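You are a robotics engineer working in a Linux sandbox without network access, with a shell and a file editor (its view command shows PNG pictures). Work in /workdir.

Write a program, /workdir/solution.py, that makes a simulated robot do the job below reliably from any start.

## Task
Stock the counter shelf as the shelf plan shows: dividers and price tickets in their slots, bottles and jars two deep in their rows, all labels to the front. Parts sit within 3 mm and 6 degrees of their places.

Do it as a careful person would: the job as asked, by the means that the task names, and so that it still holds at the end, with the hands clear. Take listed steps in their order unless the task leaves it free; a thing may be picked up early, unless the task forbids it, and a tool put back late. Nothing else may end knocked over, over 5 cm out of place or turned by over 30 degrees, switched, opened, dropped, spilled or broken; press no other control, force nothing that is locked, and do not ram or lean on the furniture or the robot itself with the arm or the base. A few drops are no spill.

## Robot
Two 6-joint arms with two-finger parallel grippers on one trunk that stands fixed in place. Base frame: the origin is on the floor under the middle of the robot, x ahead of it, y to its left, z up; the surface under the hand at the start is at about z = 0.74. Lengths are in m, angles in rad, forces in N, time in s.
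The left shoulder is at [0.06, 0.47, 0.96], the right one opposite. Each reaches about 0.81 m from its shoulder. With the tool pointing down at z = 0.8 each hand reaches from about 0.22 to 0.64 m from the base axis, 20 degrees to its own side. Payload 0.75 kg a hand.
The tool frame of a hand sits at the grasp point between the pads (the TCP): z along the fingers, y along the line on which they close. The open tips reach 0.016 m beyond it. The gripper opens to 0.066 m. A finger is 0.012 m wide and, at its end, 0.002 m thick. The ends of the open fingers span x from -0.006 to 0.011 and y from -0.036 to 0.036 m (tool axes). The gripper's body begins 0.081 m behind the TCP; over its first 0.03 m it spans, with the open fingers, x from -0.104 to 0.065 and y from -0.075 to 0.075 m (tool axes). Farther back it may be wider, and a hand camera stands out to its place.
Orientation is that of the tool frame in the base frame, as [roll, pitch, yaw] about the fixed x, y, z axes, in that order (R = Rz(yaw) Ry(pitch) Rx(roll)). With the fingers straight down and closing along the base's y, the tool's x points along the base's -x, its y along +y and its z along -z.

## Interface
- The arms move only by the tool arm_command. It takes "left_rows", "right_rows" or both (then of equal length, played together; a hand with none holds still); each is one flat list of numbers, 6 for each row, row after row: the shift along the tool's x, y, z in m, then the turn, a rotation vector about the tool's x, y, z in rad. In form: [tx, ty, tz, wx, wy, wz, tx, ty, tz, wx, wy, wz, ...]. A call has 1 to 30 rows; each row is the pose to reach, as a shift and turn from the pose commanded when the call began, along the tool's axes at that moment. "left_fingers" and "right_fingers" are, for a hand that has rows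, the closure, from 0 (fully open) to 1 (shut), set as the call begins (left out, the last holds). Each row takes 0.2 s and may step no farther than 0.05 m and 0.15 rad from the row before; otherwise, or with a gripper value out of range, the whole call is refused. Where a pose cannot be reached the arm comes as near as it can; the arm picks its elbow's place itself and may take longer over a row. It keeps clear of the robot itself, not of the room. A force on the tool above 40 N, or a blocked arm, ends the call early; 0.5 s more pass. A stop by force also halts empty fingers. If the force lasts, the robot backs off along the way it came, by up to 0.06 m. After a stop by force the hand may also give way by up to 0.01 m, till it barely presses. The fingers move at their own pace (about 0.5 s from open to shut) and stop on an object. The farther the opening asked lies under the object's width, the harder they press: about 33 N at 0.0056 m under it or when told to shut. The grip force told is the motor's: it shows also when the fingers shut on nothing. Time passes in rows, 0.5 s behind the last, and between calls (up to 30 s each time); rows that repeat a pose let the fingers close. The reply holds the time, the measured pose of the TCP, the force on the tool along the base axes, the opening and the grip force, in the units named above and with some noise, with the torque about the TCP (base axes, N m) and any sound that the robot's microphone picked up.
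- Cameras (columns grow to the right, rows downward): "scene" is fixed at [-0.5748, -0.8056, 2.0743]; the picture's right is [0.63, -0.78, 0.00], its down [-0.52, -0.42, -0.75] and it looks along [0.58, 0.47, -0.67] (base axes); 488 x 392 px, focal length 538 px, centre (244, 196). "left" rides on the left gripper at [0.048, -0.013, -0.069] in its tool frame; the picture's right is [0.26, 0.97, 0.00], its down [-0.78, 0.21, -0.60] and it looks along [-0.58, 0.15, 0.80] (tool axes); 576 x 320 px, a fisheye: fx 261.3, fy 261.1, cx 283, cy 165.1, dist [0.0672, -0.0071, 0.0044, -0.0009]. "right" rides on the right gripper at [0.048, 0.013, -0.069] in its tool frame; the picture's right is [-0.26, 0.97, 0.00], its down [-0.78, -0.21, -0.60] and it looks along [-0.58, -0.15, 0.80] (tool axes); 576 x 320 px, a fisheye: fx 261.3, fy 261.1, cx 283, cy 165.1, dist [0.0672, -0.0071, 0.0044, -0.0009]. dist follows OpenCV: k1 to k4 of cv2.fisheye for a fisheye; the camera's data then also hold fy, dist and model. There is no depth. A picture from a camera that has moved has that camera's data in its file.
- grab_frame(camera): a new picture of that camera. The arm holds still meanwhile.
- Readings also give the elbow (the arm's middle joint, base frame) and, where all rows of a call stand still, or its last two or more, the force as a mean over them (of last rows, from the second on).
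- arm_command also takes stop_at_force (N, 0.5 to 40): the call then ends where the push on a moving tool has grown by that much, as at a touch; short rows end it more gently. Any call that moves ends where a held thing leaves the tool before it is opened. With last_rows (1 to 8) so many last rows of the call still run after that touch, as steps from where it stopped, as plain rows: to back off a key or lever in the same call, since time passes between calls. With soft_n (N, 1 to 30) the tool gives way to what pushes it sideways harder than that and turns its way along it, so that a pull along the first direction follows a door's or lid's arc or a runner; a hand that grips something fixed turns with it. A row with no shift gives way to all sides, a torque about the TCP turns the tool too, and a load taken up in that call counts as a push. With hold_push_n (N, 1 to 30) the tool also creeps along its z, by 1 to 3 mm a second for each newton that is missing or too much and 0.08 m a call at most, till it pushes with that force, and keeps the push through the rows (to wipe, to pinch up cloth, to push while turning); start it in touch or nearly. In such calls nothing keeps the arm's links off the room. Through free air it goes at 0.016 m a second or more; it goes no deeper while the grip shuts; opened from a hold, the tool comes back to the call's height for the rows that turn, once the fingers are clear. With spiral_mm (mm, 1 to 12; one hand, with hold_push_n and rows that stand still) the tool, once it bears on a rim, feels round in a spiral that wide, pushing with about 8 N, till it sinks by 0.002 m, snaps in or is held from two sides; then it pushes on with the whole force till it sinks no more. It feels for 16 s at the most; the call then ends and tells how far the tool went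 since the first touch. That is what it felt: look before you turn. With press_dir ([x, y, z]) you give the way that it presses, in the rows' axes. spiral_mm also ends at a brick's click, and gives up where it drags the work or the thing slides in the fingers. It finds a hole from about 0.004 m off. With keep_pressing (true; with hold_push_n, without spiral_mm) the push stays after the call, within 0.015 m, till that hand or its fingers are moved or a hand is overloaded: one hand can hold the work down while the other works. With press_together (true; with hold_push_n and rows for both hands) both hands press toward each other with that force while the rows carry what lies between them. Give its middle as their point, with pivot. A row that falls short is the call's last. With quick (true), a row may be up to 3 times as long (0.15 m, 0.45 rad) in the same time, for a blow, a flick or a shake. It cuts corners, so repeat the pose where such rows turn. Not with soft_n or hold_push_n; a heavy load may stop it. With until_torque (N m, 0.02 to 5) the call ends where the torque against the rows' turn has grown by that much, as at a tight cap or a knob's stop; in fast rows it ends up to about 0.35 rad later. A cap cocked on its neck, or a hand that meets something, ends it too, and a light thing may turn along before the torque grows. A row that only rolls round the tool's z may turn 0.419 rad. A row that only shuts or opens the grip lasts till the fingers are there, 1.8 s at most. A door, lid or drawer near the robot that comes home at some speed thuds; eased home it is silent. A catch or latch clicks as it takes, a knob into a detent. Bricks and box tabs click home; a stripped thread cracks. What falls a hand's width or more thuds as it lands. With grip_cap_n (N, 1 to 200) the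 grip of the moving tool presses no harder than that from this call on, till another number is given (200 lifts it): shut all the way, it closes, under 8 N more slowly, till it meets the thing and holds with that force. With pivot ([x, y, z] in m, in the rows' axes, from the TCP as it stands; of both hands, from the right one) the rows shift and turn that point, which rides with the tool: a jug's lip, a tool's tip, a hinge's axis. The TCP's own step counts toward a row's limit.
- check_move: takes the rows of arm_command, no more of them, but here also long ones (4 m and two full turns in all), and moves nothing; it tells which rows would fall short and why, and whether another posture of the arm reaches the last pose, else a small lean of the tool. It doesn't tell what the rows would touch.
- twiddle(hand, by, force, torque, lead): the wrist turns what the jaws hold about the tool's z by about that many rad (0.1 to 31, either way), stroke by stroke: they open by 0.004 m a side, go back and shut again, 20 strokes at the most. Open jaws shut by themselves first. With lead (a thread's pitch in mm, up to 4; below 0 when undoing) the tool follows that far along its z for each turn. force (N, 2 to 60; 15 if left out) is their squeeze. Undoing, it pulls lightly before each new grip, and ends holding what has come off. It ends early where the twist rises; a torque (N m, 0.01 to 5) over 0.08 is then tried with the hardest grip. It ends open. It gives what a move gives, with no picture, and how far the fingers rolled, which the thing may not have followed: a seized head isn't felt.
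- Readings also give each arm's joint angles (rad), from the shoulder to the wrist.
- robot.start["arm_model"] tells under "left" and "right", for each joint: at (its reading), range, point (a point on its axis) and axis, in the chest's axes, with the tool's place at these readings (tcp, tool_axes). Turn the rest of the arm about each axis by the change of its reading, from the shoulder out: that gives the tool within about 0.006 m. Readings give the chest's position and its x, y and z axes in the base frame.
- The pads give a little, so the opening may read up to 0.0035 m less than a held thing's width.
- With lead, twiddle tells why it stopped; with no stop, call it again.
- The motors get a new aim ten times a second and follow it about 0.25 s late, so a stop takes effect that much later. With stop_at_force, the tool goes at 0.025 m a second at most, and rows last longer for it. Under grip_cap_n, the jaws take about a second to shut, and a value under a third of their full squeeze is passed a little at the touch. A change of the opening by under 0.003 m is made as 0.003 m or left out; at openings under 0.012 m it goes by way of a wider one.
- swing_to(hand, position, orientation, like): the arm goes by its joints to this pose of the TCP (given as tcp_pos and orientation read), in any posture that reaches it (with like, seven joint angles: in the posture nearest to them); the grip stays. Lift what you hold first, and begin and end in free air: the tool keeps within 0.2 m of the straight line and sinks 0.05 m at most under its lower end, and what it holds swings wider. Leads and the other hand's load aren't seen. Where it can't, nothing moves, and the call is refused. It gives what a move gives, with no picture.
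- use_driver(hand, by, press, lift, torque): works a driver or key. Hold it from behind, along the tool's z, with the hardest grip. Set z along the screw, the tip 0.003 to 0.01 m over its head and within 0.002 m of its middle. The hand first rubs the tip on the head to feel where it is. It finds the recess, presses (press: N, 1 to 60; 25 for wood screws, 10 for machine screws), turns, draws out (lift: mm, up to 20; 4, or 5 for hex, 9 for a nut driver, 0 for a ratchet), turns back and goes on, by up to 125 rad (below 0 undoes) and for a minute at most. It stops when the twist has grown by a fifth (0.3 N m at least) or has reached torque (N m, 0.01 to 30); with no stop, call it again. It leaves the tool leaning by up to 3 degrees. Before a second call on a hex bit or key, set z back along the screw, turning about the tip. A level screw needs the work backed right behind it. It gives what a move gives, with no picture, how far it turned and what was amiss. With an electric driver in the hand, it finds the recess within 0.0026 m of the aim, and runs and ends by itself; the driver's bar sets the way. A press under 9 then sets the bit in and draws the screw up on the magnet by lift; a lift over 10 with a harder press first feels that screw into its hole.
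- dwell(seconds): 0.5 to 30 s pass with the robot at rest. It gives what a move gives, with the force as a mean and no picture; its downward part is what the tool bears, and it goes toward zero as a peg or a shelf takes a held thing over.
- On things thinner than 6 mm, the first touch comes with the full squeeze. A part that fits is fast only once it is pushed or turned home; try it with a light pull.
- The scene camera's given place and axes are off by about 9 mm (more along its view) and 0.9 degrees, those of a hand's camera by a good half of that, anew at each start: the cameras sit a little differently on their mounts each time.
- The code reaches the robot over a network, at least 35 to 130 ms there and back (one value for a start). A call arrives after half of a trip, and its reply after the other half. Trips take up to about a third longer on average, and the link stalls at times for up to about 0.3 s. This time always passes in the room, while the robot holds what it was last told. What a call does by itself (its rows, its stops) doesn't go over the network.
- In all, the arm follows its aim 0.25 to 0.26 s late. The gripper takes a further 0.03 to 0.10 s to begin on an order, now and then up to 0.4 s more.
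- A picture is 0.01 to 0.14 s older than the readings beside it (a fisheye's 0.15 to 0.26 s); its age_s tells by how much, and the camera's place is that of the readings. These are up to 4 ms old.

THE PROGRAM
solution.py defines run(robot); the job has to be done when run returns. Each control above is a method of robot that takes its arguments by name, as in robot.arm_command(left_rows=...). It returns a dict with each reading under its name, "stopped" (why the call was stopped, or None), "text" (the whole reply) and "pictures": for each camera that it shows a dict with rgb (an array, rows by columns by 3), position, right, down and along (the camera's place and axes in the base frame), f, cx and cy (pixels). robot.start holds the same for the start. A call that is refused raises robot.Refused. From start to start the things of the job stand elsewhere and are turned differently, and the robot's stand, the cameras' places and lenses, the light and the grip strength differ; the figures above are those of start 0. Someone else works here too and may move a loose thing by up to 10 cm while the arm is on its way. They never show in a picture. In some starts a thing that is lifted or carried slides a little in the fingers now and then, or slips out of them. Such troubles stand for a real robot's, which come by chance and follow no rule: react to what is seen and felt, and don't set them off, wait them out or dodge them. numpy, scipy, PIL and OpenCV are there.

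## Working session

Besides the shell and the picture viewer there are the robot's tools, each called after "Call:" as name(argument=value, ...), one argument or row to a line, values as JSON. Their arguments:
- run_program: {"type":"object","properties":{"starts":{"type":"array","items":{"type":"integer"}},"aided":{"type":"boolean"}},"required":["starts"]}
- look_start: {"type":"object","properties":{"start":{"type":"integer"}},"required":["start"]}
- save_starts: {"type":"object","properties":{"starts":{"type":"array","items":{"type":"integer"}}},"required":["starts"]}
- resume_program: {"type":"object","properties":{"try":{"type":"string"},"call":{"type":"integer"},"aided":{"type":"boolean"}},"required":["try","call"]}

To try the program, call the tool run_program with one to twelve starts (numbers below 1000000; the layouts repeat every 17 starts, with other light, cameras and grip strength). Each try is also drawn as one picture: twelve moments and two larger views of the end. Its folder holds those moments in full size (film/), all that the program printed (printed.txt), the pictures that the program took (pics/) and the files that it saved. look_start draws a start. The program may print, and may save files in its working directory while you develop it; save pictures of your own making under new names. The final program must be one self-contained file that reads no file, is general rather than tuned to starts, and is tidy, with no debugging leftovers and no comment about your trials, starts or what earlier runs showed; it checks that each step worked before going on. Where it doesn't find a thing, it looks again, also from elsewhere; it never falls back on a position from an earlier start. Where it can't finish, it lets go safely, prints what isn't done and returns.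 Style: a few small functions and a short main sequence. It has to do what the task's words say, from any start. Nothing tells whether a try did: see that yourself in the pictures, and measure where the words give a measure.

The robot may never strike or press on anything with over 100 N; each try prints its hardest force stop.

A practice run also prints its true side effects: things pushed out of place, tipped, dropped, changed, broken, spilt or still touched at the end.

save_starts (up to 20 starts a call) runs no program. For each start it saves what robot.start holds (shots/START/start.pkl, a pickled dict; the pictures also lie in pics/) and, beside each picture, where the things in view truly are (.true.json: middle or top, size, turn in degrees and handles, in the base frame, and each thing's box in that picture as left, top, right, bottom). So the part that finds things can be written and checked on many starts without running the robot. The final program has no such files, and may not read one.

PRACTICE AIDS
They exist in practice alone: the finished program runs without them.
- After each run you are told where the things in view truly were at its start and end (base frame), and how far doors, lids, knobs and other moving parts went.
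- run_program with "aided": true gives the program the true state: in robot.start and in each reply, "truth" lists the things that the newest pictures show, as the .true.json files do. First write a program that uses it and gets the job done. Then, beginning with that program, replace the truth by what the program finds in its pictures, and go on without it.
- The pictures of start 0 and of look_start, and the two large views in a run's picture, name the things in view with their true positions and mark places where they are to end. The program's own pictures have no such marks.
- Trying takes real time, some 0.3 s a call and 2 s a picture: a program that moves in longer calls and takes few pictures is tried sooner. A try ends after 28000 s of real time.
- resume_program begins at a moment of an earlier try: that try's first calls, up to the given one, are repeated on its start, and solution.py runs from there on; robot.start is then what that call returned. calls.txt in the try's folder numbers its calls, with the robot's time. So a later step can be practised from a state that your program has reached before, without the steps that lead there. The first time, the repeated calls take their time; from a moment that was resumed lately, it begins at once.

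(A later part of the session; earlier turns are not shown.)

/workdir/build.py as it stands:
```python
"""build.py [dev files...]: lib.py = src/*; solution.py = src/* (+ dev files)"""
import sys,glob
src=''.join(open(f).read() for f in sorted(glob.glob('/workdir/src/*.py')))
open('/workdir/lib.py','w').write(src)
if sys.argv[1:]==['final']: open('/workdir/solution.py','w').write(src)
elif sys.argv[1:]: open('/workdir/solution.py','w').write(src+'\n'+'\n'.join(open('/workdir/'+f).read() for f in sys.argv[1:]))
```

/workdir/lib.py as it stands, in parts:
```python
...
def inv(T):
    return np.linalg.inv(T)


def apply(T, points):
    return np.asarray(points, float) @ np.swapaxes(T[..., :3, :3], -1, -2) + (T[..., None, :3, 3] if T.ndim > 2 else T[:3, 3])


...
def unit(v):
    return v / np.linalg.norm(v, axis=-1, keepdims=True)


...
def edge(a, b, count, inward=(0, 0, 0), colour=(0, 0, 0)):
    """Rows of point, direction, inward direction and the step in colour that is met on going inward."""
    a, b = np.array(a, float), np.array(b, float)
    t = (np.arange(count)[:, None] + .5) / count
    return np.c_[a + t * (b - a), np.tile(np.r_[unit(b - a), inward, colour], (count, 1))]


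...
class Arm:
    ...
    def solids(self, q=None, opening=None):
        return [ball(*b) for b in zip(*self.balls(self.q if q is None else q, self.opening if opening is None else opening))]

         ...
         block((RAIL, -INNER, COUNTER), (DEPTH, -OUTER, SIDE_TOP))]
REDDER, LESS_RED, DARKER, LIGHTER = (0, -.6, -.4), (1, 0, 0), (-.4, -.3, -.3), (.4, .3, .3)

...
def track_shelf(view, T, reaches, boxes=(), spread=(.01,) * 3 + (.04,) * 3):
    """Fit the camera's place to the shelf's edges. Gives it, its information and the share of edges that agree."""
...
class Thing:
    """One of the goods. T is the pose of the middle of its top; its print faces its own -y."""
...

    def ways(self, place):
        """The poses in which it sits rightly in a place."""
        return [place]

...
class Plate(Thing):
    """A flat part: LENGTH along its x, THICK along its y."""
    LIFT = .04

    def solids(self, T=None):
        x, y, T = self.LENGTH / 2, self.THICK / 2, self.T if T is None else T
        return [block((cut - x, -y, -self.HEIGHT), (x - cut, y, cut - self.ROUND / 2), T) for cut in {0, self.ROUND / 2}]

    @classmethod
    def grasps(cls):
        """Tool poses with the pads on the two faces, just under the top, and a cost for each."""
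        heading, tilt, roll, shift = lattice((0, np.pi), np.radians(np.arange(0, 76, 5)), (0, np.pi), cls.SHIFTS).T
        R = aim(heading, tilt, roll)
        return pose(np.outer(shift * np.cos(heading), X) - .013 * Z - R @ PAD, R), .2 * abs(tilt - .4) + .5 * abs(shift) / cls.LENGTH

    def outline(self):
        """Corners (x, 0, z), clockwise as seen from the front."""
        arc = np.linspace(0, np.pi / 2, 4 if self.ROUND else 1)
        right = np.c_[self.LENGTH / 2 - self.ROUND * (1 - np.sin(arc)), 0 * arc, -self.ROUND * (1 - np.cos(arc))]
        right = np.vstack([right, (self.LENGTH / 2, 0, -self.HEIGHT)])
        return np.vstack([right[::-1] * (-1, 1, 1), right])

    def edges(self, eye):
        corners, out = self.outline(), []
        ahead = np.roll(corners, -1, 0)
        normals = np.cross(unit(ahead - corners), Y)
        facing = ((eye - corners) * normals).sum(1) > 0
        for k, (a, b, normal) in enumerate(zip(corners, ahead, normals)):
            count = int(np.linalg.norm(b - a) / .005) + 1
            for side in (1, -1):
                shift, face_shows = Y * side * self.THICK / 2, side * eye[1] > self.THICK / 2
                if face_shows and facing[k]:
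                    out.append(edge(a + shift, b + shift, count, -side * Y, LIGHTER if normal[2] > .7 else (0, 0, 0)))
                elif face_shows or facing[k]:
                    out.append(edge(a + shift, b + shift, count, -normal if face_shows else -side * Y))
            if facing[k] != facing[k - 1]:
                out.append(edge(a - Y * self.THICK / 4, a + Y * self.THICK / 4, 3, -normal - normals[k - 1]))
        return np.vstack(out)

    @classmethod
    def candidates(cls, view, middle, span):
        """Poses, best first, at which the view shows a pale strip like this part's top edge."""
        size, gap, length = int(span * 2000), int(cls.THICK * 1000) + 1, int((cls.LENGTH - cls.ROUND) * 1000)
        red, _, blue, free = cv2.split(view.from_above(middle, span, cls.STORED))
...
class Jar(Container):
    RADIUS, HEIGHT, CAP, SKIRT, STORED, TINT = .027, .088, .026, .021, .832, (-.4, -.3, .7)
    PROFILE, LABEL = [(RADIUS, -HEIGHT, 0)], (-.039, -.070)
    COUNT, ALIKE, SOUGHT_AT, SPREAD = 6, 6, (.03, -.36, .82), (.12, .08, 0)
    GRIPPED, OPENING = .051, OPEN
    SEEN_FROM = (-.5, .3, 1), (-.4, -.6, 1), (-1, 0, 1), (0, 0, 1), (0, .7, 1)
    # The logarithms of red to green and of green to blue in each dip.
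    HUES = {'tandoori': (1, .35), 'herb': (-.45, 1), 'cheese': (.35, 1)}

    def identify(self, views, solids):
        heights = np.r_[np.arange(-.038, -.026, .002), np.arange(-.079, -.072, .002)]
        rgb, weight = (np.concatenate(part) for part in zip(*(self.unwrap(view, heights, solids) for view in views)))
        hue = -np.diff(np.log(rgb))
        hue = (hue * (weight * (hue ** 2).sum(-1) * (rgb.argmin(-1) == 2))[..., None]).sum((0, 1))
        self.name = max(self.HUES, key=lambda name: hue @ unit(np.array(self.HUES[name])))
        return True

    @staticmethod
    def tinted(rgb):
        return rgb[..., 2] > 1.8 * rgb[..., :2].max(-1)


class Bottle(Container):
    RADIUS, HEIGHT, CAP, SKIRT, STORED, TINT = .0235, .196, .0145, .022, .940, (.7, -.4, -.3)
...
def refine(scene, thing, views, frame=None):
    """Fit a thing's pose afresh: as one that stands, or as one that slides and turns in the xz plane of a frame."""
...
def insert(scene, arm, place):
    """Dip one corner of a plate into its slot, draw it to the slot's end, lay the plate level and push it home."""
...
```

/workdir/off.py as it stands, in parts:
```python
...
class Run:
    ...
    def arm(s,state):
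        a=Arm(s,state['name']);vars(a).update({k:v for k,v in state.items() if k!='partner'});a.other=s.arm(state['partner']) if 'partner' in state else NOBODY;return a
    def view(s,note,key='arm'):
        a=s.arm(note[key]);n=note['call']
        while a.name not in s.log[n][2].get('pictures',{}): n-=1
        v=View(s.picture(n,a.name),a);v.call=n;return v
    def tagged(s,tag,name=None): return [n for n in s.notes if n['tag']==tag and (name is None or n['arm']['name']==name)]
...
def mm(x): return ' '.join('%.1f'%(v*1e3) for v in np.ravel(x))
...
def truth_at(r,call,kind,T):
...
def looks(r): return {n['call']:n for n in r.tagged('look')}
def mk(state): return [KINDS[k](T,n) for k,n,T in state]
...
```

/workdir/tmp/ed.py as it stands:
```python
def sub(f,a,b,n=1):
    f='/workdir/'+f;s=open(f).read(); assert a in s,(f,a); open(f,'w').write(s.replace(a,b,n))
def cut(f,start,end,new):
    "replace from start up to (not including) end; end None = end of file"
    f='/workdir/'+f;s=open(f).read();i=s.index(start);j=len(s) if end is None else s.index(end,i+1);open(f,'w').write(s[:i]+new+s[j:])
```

View /workdir/tmp/a.png

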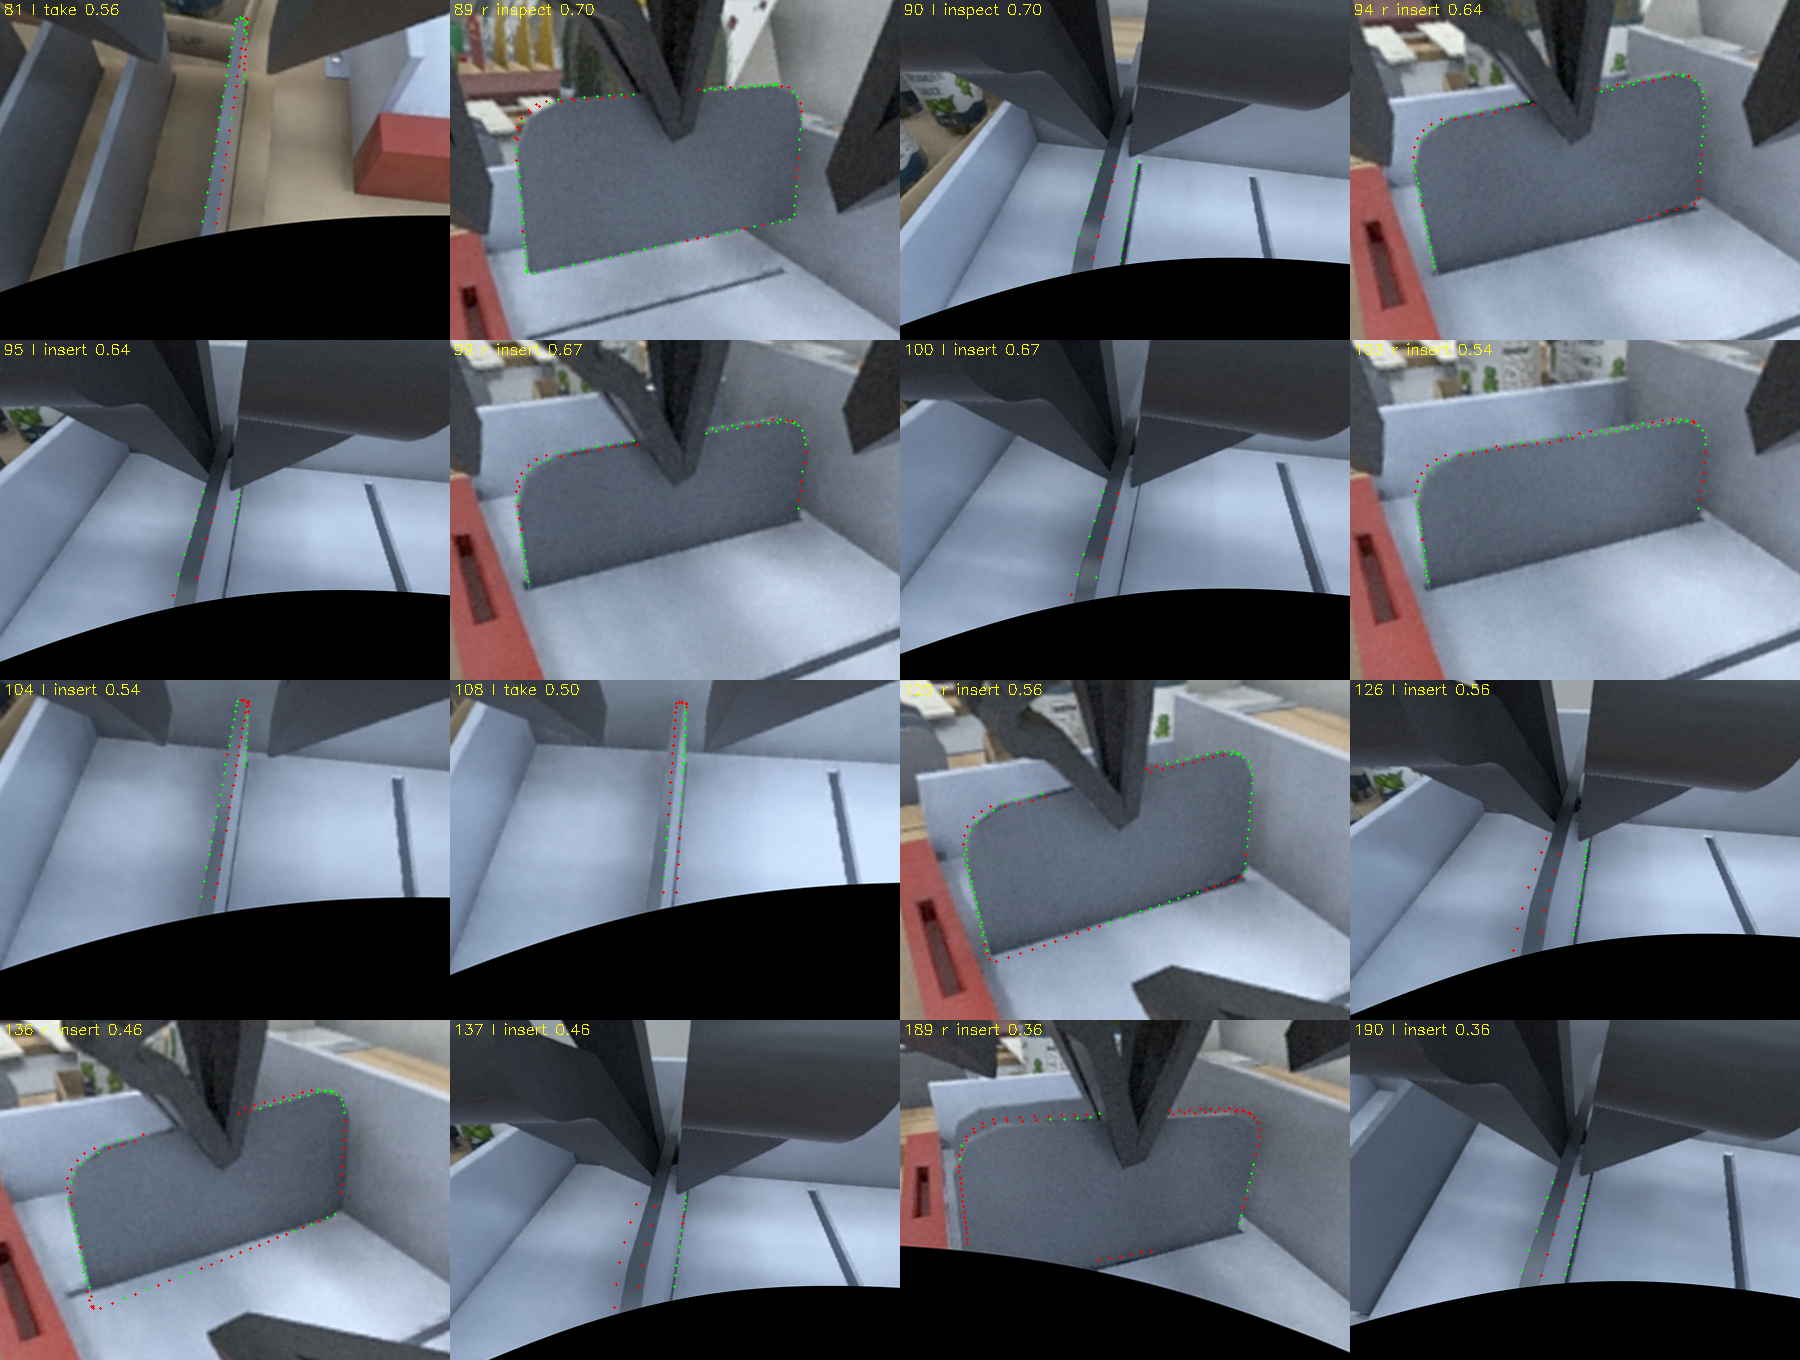

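```bash
cd /workdir && export OMP_NUM_THREADS=1 OPENBLAS_NUM_THREADS=1; python3 - <<'E'
import sys;sys.path.insert(0,'tmp')
from ed import *
f='src/e_things.py'
cut(f,"    def edges(self, eye):\n        corners, out","    @classmethod\n    def candidates",'''    def edges(self, eye):
        """Seen from the side, the outline of the face; seen from above, both edges of the top and the ends."""
        corners, out, frontal = self.outline(), [], abs(eye[1]) > .55 * np.linalg.norm(eye)
        ahead = np.roll(corners, -1, 0)
        normals = np.cross(unit(ahead - corners), Y)
        facing = ((eye - corners) * normals).sum(1) > 0
        for k, (a, b, normal) in enumerate(zip(corners, ahead, normals)):
            count = int(np.linalg.norm(b - a) / .004) + 1
            for side in (1, -1):
                shift, face_shows = Y * side * self.THICK / 2, side * eye[1] > self.THICK / 2
                if face_shows and frontal:
                    out.append(edge(a + shift, b + shift, count, -normal, self.face_step(normal, side)))
                elif face_shows and facing[k]:
                    out.append(edge(a + shift, b + shift, count, -side * Y, LIGHTER if normal[2] > .7 else ANY))
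                elif (face_shows or facing[k]) and not frontal:
                    out.append(edge(a + shift, b + shift, count, -normal if face_shows else -side * Y))
            if facing[k] != facing[k - 1] and not frontal:
                out.append(edge(a - Y * self.THICK / 4, a + Y * self.THICK / 4, 3, -normal - normals[k - 1]))
        return np.vstack(out)

''')
sub(f,'''    def ways(self, place):
        return [place, place @''','''    @staticmethod
    def face_step(normal, side):
        return DARKER

    def ways(self, place):
        return [place, place @''')
sub(f,'''    def edges(self, eye):
        header =''','''    @staticmethod
    def face_step(normal, side):
        return (0, -.3, -.7) if normal[2] > .7 and side < 0 else ANY

    def edges(self, eye):
        header =''')
sub('src/d_shelf.py',"REDDER, LESS_RED, DARKER, LIGHTER = (0, -.6, -.4), (1, 0, 0), (-.4, -.3, -.3), (.4, .3, .3)","REDDER, LESS_RED, DARKER, LIGHTER, ANY = (0, -.6, -.4), (1, 0, 0), (-.4, -.3, -.3), (.4, .3, .3), (0, 0, 0)")
E
python3 build.py; cat > tmp/r1.py <<'E'
"re-run refine notes offline"
import sys;sys.path.insert(0,'/workdir')
from off import *
import lib
class S:
    def __init__(s,th,h): s.things=th;s.h=h
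    def goods(s,but=None): return [x for t in s.things if t is not but for x in t.solids()]
    def holder(s,t): return s.h
def redo(r,n,views):
    th=mk(n['things']);t=th[n['index']];t.T=n['before'];h=n['holder'] and r.arm(n['holder'])
    sh=[0];ot=Thing.track
    def tr(*a,**k): o=ot(*a,**k);sh[0]=o[1];return o
    Thing.track=tr
    try: refine(S(th,h),t,views,n['frame'])
    except Trouble: pass
    Thing.track=ot
    return t.T,sh[0]
if __name__=='__main__':
  for d in sys.argv[1:]:
    r=Run(d);L=looks(r)
    for n in r.tagged('refine'):
        if n['why']=='take': continue
        v=r.view(L[n['views'][0]]);o=''
        for reg in 0,1:
            if reg:
                T0=v.T;v.T,H,s=track_shelf(v,v.T,(3,2,2),[x for t in mk(n['things']) for x in t.solids()]+v.screens,(.001,)*3+(.004,)*3);P=n['after'][:3,3];o+=' | reg %s %.2f'%(mm(apply(v.T@inv(T0),P)-P),s)
            T,sh=redo(r,n,[v]);tr=truth_at(r,n['call'],n['kind'],T);o+=' | %.2f %s tilt %.1f/%d'%(sh,mm(tr[0]),np.degrees(np.arccos(T[2,2])),tr[2]['tilt'])
        print(n['call'],n['why'][:6],o)
E
python3 tmp/r1.py 012_start3 012_start10
```

```text
90 inspec  | 0.77 -1.3 0.9 -0.3 tilt 0.4/0 | reg 1.2 0.4 0.5 0.94 | 0.75 -0.2 1.0 0.3 tilt 0.3/0
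95 insert  | 0.63 -1.2 -0.2 -1.2 tilt 3.2/4 | reg 1.5 1.2 1.2 0.91 | 0.63 0.1 -0.0 -0.0 tilt 2.5/4
100 insert  | 0.80 -1.3 0.2 -2.4 tilt 1.2/1 | reg 1.7 2.1 1.7 0.94 | 0.82 0.1 0.4 -0.0 tilt 1.1/1
104 insert  | 0.73 -1.8 -0.7 -1.5 tilt 1.7/0 | reg 1.9 2.3 1.5 0.94 | 0.73 -0.6 -0.2 0.8 tilt 1.7/0
116 inspec  | 0.76 -1.8 0.2 -0.3 tilt 0.7/1 | reg 1.3 0.6 -0.0 0.87 | 0.77 -0.5 0.3 -0.1 tilt 0.8/1
126 insert  | 0.71 -0.8 0.3 2.6 tilt 0.3/5 | reg 1.7 0.8 -3.8 0.86 | 0.61 0.3 -0.2 -0.6 tilt 1.2/5
132 insert  | 0.59 -3.0 -0.1 5.4 tilt 4.1/6 | reg 2.7 0.3 -4.4 0.81 | 0.69 -0.3 -0.4 1.0 tilt 3.9/6
137 insert  | 0.49 2.2 -0.0 8.0 tilt 2.1/5 | reg -2.3 0.9 0.3 0.31 | 0.59 -0.1 -0.1 8.8 tilt 2.6/5
141 insert  | 0.45 3.2 -0.4 9.3 tilt 2.9/7 | reg -2.0 1.3 -1.3 0.29 | 0.47 -1.1 -0.2 14.7 tilt 1.0/7
153 inspec  | 0.74 -1.5 0.3 0.1 tilt 1.5/1 | reg 1.3 0.9 -0.0 0.86 | 0.70 -0.4 0.4 0.6 tilt 1.6/1
160 insert  | 0.59 -1.6 -0.5 0.5 tilt 6.5/5 | reg 1.6 1.6 0.1 0.88 | 0.59 -0.3 -0.4 1.2 tilt 6.4/5
165 insert  | 0.78 -1.0 0.2 1.0 tilt 1.6/1 | reg 1.5 1.8 -0.6 0.84 | 0.76 0.1 0.6 1.0 tilt 1.7/1
169 insert  | 0.79 -1.1 -0.7 1.9 tilt 1.8/0 | reg 1.5 2.0 -1.3 0.88 | 0.74 0.0 -0.2 1.4 tilt 1.9/0
182 inspec  | 0.79 -1.1 0.8 0.1 tilt 0.6/0 | reg 1.1 0.5 0.0 0.88 | 0.81 0.0 1.0 0.2 tilt 0.5/0
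190 insert  | 0.55 -2.3 0.0 -1.1 tilt 4.5/4 | reg 2.0 1.8 0.7 0.85 | 0.59 -0.1 0.5 -0.6 tilt 3.5/4
89 inspec  | 0.78 -0.3 1.0 1.6 tilt 0.2/0 | reg 0.0 0.1 -0.7 0.90 | 0.76 -0.4 1.0 0.8 tilt 0.2/0
98 insert  | 0.61 0.3 0.5 -0.4 tilt 6.4/6 | reg 0.0 2.0 0.3 0.85 | 0.70 0.1 0.7 0.3 tilt 6.2/6
103 insert  | 0.76 1.0 -0.6 1.7 tilt 0.7/1 | reg -0.5 2.2 -0.8 0.85 | 0.69 0.2 0.2 1.4 tilt 0.9/1
107 insert  | 0.75 1.1 -1.5 1.7 tilt 0.5/0 | reg -0.6 2.2 -1.4 0.88 | 0.75 0.2 -0.5 0.7 tilt 0.7/0
122 inspec  | 0.82 -1.3 -0.3 0.0 tilt 0.7/1 | reg 0.7 0.1 0.5 0.83 | 0.81 -0.7 -0.2 0.6 tilt 0.8/1
128 insert  | 0.70 -1.6 0.1 -1.4 tilt 4.3/4 | reg 1.5 0.6 1.4 0.86 | 0.76 -0.3 0.3 0.1 tilt 3.6/4
133 insert  | 0.94 -1.9 -0.8 -0.6 tilt 1.5/1 | reg 1.5 1.2 0.9 0.82 | 0.85 -0.8 -0.3 0.7 tilt 1.3/1
137 insert  | 0.88 -2.5 -1.0 -0.3 tilt 0.3/0 | reg 1.7 1.4 0.2 0.88 | 0.82 -1.1 -0.5 0.4 tilt 0.1/0
151 inspec  | 0.41 0.2 0.5 1.5 tilt 0.4/0 | reg -1.0 -0.6 0.3 0.69 | 0.49 -0.4 0.3 1.1 tilt 0.2/0
169 inspec  | 0.90 -0.6 0.0 0.8 tilt 0.4/0 | reg -0.1 -0.4 -0.5 0.88 | 0.90 -0.8 -0.3 0.3 tilt 0.3/0
180 insert  | 0.81 -0.4 1.0 0.7 tilt 7.1/7 | reg 0.7 -2.4 -0.6 0.86 | 0.84 0.1 -0.3 0.5 tilt 7.0/7
185 insert  | 0.88 -0.2 1.4 1.8 tilt 1.1/1 | reg 0.5 -2.6 -1.3 0.91 | 0.84 -0.2 0.7 1.2 tilt 1.2/1
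189 insert  | 0.89 0.2 0.4 1.8 tilt 1.2/0 | reg 0.5 -2.8 -2.0 0.87 | 0.79 0.0 -0.5 0.5 tilt 1.2/0
204 inspec  | 0.82 0.8 0.7 1.7 tilt 0.3/0 | reg 0.1 0.1 -0.2 0.83 | 0.81 0.8 0.7 1.5 tilt 0.4/0
```

```bash
cd /workdir && ls && wc -l src/*.py dev/*.py && cat src/a_geometry.py src/b_view.py
```

```text
build.py
cam.py
dev
ex1.py
ex2.py
ex3.py
kin.py
lib.py
mlib.py
mont.py
off.py
ov.py
pics
plot.py
runs
shots
solution.py
src
start0
tl.py
tmp
vis.py
  195 src/a_geometry.py
  113 src/b_view.py
  249 src/c_arm.py
  196 src/d_shelf.py
  187 src/e_things.py
   42 src/f_aLabels.py
  139 src/f_containers.py
   82 src/g_scene.py
  127 src/h_plan.py
  135 src/i_moves.py
   55 src/j_main.py
  105 dev/common.py
   49 dev/div1.py
   10 dev/full.py
   50 dev/rec.py
   19 dev/settle1.py
   14 dev/surv2.py
   34 dev/survey.py
 1801 total
"""Stock the counter shelf: dividers, price tickets, bottles and jars, as the shelf plan shows.

All places are in the shelf's frame: origin under the middle of the red rail's front, x into the
shelf, y to the left, z up from the floor. Each arm first calibrates itself on the shelf's edges.
"""
import cv2
import numpy as np
from scipy.ndimage import gaussian_filter1d
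from scipy.spatial.transform import Rotation

X, Y, Z = np.eye(3)


class Trouble(Exception):
    """A step did not work."""


# ---------------------------------------------------------------- poses

def turn(axis, angle):
    """Rotation matrices about axis 0, 1 or 2, for any array of angles."""
    R = np.zeros(np.shape(angle) + (3, 3))
    i, j = (axis + 1) % 3, (axis + 2) % 3
    R[..., axis, axis] = 1
    R[..., i, i] = R[..., j, j] = np.cos(angle)
    R[..., j, i] = np.sin(angle)
    R[..., i, j] = -np.sin(angle)
    return R


def pose(p=(0, 0, 0), R=np.eye(3)):
    p, R = np.asarray(p, float), np.asarray(R, float)
    T = np.zeros(np.broadcast_shapes(p.shape[:-1], R.shape[:-2]) + (4, 4))
    T[..., :3, :3], T[..., :3, 3], T[..., 3, 3] = R, p, 1
    return T


def upright(x, y, z, yaw=0.):
    return pose((x, y, z), turn(2, yaw))


def inv(T):
    return np.linalg.inv(T)


def apply(T, points):
    return np.asarray(points, float) @ np.swapaxes(T[..., :3, :3], -1, -2) + (T[..., None, :3, 3] if T.ndim > 2 else T[:3, 3])


def shifted(T, by):
    return pose(T[..., :3, 3] + by, T[..., :3, :3])


def nudge(T, twist):
    """T after a shift and a turn along its own axes."""
    return T @ pose(twist[:3], cv2.Rodrigues(np.array(twist[3:6], float))[0])


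def between(A, B):
    """The twist with which nudge takes A to B."""
    D = inv(A) @ B
    return np.concatenate([D[..., :3, 3], Rotation.from_matrix(D[..., :3, :3]).as_rotvec()], -1)


def yaw_of(T):
    return np.arctan2(T[..., 1, 0], T[..., 0, 0])


def wrap(angle):
    return (angle + np.pi) % (2 * np.pi) - np.pi


def unit(v):
    return v / np.linalg.norm(v, axis=-1, keepdims=True)


def aim(heading, tilt, roll=0.):
    """Tool axes leaning by tilt from straight down toward heading. At roll 0 the camera is underneath."""
    return turn(2, heading) @ turn(1, np.pi - np.asarray(tilt)) @ turn(2, roll)


def lattice(*axes):
    return np.stack(np.meshgrid(*axes, indexing='ij'), -1).reshape(-1, len(axes))


def jacobian(f, x, step=1e-5):
    r = f(x)
    return r, np.stack([(f(x + step * e) - r) / step for e in np.eye(len(x))], -1)


def solve(f, spread, x=None, rounds=3, outlier=1.):
    """Robust least squares on f(x), with x held near zero by its spread. Gives x, its information and f(x)."""
    spread = np.asarray(spread, float)
    x = np.zeros(len(spread)) if x is None else x
    for _ in range(rounds):
        r, J = jacobian(f, x)
        w = 1 / (1 + (r / outlier) ** 2)
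        H = J.T @ (J * w[:, None]) + np.diag(spread ** -2)
        x = x - np.linalg.solve(H, J.T @ (w * r) + x / spread ** 2)
    return x, H, f(x)


# ---------------------------------------------------------------- solids

def block(low, high, T=np.eye(4)):
    """A solid is its middle's pose, its half sizes and a radius that is added round about its z."""
    low, high = np.array(low, float), np.array(high, float)
    return T @ pose((low + high) / 2), abs(high - low) / 2, 0.


def column(radius, low, high, T):
    return T @ pose((0, 0, (low + high) / 2)), np.array([0, 0, (high - low) / 2]), radius


def ball(middle, radius):
    return pose(middle), np.zeros(3), radius


def skin(solid):
    """Points spread over a solid's surface."""
    T, half, radius = solid
    grid = lattice(np.linspace(-1, 1, 3 if radius else 5), (-1, 0, 1), (-1, 0, 1))
    return apply(T, grid * half + radius * unit(grid * (1, 1, 0) + 1e-9))


def distance(points, solid):
    T, half, radius = solid
    if not half.any():
        return np.linalg.norm(points - T[:3, 3], axis=-1) - radius
    d = abs((points - T[:3, 3]) @ T[:3, :3]) - half
    side = np.hypot(np.maximum(d[..., 0], 0), np.maximum(d[..., 1], 0)) - radius
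    return np.hypot(np.maximum(side, 0), np.maximum(d[..., 2], 0)) + np.minimum(np.maximum(side, d[..., 2]), 0)


def gap(points, radii, solids, most=.04):
    """The least distance from balls to solids, up to most."""
    out = np.full(points.shape[:-2], most)
    if points.size:
        low, high = points.reshape((-1,) + points.shape[-2:]).min(0), points.reshape((-1,) + points.shape[-2:]).max(0)
        for T, half, radius in solids:
            size = abs(T[:3, :3]) @ half + radius + most + radii[:, None]
            near = ((low < T[:3, 3] + size) & (high > T[:3, 3] - size)).all(1)
            if near.any():
                out = np.minimum(out, (distance(points[..., near, :], (T, half, radius)) - radii[near]).min(-1))
    return out


def hidden(eye, points, solids):
    """Which points lie behind one of the solids, as seen from eye."""
    out = np.zeros(np.broadcast_shapes(np.shape(eye), points.shape)[:-1], bool)
    for T, half, radius in solids:
        start, way = (eye - T[:3, 3]) @ T[:3, :3], (points - eye) @ T[:3, :3] + 1e-12
        size = half + (radius, radius, 0 if half.any() else radius)
        a, b = (-size - start) / way, (size - start) / way
        enter, leave = np.minimum(a, b), np.maximum(a, b)
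        if radius:
            flat = (way[..., :2] ** 2).sum(-1)
            mid = -(way * start)[..., :2].sum(-1) / flat
            spread = np.sqrt(np.maximum(mid ** 2 - ((start[..., :2] ** 2).sum(-1) - radius ** 2) / flat, 0))
            enter[..., 0], leave[..., 0] = mid - spread, mid + spread
        enter, leave = enter.max(-1), leave.min(-1)
        out |= (enter < leave) & (leave > 0) & (enter < 1 - .002 / np.linalg.norm(way, axis=-1))
    return out


# ---------------------------------------------------------------- kinematics

LIMITS = np.array([[-3.054, -1.815, .035, -3.054, -1.833, -3.054], [3.054, 1.222, 3.107, 3.054, 2.199, 3.054]])
UPPER_ARM, ELBOW_BEND, FOREARM, HAND = np.hypot(.0595, .3), np.arctan2(.0595, .3), .3, .1998


def shoulder(side):
    return np.array([.06, .47 * side, .96])


def links(side, q):
    """Frames of the elbow, the wrist and the tool for joint angles q, in the base frame."""
    upper = turn(2, -side * q[..., 0]) @ turn(1, q[..., 1])
    elbow = pose(shoulder(side) + upper @ (.0595, 0, .3), upper @ turn(1, q[..., 2]))
    wrist = elbow @ pose((0, 0, FOREARM), turn(2, -side * q[..., 3]) @ turn(1, q[..., 4]))
    return elbow, wrist, wrist @ pose((0, 0, HAND), turn(2, -side * q[..., 5]))


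def inverse_kinematics(side, T):
    """Joint angles for tool poses T, with the elbow up and the wrist bent forward; nan out of reach."""
    w = T[..., :3, 3] - HAND * T[..., :3, 2] - shoulder(side)
    heading, r = np.arctan2(w[..., 1], w[..., 0]), np.hypot(w[..., 0], w[..., 1])
    c = (r ** 2 + w[..., 2] ** 2 - UPPER_ARM ** 2 - FOREARM ** 2) / (2 * UPPER_ARM * FOREARM)
    bend = np.arccos(np.where(abs(c) < 1, c, np.nan))
    lean = np.arctan2(r, w[..., 2]) - np.arctan2(FOREARM * np.sin(bend), UPPER_ARM + FOREARM * c)
    M = np.swapaxes(turn(2, heading) @ turn(1, lean + bend), -1, -2) @ T[..., :3, :3]
    return np.stack([-side * heading, lean - ELBOW_BEND, bend + ELBOW_BEND, -side * np.arctan2(M[..., 1, 2], M[..., 0, 2]),
                     np.arccos(np.clip(M[..., 2, 2], -1, 1)), -side * np.arctan2(M[..., 2, 1], -M[..., 2, 0])], -1)


# ---------------------------------------------------------------- pictures

# A finger in the tool frame, y from its pad: two convex parts, and the corners of its outline.
FINGER_PARTS = [np.array([[9.2, 0, 16], [-1.1, 0, 16], [-26, 6, -60], [-26, 24, -60], [21.5, 25.5, -42], [21, 3, -40]]) / 1000,
                np.array([[x, y, z] for x, z in [(0, -70), (0, -40), (22, -40), (28, -47), (29, -56), (27, -70)] for y in (3, 25)]) / 1000]
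FINGER_OUTLINE = np.array([[16.3, 15.6, -20], [9, .06, 16], [-1.18, -.11, 15.64], [-16.35, 3.78, -30]]) / 1000


def both_fingers(points, opening):
    return [(points + Y * opening / 2) * (1, side, 1) for side in (1, -1)]


class View:
    """A picture of a hand's fisheye camera; T is the camera's place."""

    def __init__(self, picture, arm):
        self.rgb = picture['rgb'].astype(np.float32)
        self.focal = np.array([picture['f'], picture['fy']])
        self.centre = np.array([picture['cx'], picture['cy']]) - .5
        self.lens = np.r_[np.array(picture['dist'])[::-1], 1]
        self.q, self.opening, self.screens = arm.q, arm.opening, arm.other.solids()
        self.locate(arm)

    def locate(self, arm):
        """Take the camera's place and the fingers' shadow from the arm's present calibration."""
        self.mount, self.T = arm.mount, arm.tool(self.q) @ arm.mount
        mask = np.zeros(self.rgb.shape[:2], np.uint8)
        t = np.linspace(0, 1, 9)[:, None, None, None]
        for part in FINGER_PARTS:
            for V in both_fingers(part, self.opening):
                uv = self.project((V[:, None] * t + V * (1 - t)).reshape(-1, 3), self.mount)
                cv2.fillConvexPoly(mask, cv2.convexHull(np.int32(uv.clip(-900, 1500))), 1)
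        v, u = np.indices(mask.shape)
        mask[np.hypot(u - self.centre[0], v - self.centre[1]) > 298] = 1
        mask[[0, -1]] = mask[:, [0, -1]] = 1
        self.free = np.float32(cv2.dilate(mask, np.ones((7, 7))) == 0)
        self.brightness = np.percentile(self.rgb[self.free > 0].mean(1), 60)

    def project(self, points, T=None):
        T = self.T if T is None else T
        P = (np.asarray(points, float) - T[:3, 3]) @ T[:3, :3]
        r = np.hypot(P[..., 0], P[..., 1]) + 1e-12
        angle = np.minimum(np.arctan2(r, P[..., 2]), 1.5)
        return P[..., :2] * (angle * np.polyval(self.lens, angle ** 2) / r)[..., None] * self.focal + self.centre

    def from_above(self, middle, span, z):
        """The level z round a point as a map with a pixel to the millimetre: red, green, blue, and whether it shows."""
        steps = np.arange(int(span * 2000)) / 1000 - span
        grid = lattice(steps + middle[1], steps + middle[0], [z])[:, [1, 0, 2]]
        return sample(np.dstack([self.rgb, self.free]), self.project(grid)).reshape(len(steps), -1, 4)

    def sees(self, uv):
        return sample(self.free, uv) > .99

    def shows(self, points, solids):
        return self.sees(self.project(points)) & ~hidden(self.T[:3, 3], points, [*solids, *self.screens])


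def sample(image, uv):
    uv = np.asarray(uv, np.float32)
    flat = uv.reshape(-1, 2)
    padded = np.concatenate([flat, np.zeros((1024 - len(flat) % 1024, 2), np.float32)]).reshape(-1, 1024, 2)
    out = cv2.remap(image, padded, None, cv2.INTER_LINEAR)
    return out.reshape((-1,) + image.shape[2:])[:len(flat)].reshape(uv.shape[:-1] + image.shape[2:])


def edge(a, b, count, inward=(0, 0, 0), colour=(0, 0, 0)):
    """Rows of point, direction, inward direction and the step in colour that is met on going inward."""
    a, b = np.array(a, float), np.array(b, float)
    t = (np.arange(count)[:, None] + .5) / count
    return np.c_[a + t * (b - a), np.tile(np.r_[unit(b - a), inward, colour], (count, 1))]


def edge_normals(view, edges, T):
    """Pixels of the edge points and the inward normals there, for a camera at T."""
    uv = view.project(edges[:, :3], T)
    normal = unit(view.project(edges[:, :3] + 1e-3 * edges[:, 3:6], T) - uv + 1e-9)[:, ::-1] * (1, -1)
    inward = ((view.project(edges[:, :3] + 1e-3 * edges[:, 6:9], T) - uv) * normal).sum(1)
    return uv, normal * np.where(inward < 0, -1, 1)[:, None]


def strips(image, uv, normal, reach):
    """The picture along each normal in half pixels, averaged a little along the edge."""
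    steps = np.arange(-reach - 2, reach + 2.01, .5)
    along = normal[:, None, None, ::-1] * (1, -1) * np.array([-1.5, 0, 1.5])[:, None, None]
    values = sample(image, uv[:, None, None] + steps[:, None] * normal[:, None, None] + along).mean(1)
    return steps, gaussian_filter1d(values, 1.2, axis=1)


def strongest(steps, slope, reach):
    """Place and height of each row's best peak within reach; the height is 0 where there is none."""
    slope = np.where(abs(steps) <= reach + .5, slope, -1e9)
    k = np.argmax(slope * np.exp(-.15 * (steps / reach) ** 2), 1)
    a, b, c = (slope[np.arange(len(k)), k + i] for i in (-1, 0, 1))
    peak = (np.minimum(a, c) > -1e8) & (b >= np.maximum(a, c))
    return steps[k] + .25 * peak * (a - c) / np.minimum(a - 2 * b + c, -1e-6), b * peak


def edge_slopes(view, edges, uv, normal, reach):
    """The step in colour along each normal: of the kind that the edge names, or of any kind if it names none."""
    steps, values = strips(view.rgb, uv, normal, reach)
    slope = 2 * np.gradient(values, axis=1)
    named = np.einsum('nsc,nc->ns', slope, edges[:, 9:12])
    return steps, np.where(edges[:, 9:12].any(1)[:, None], named, np.linalg.norm(slope, axis=2) / 1.7)


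def find_edges(view, edges, T, reach):
    """Seek each edge point along its normal. Gives the pixels found, the normals and the edges' strength."""
    uv, normal = edge_normals(view, edges, T)
    offset, strength = strongest(*edge_slopes(view, edges, uv, normal, reach), reach)
    return uv + offset[:, None] * normal, normal, strength
```

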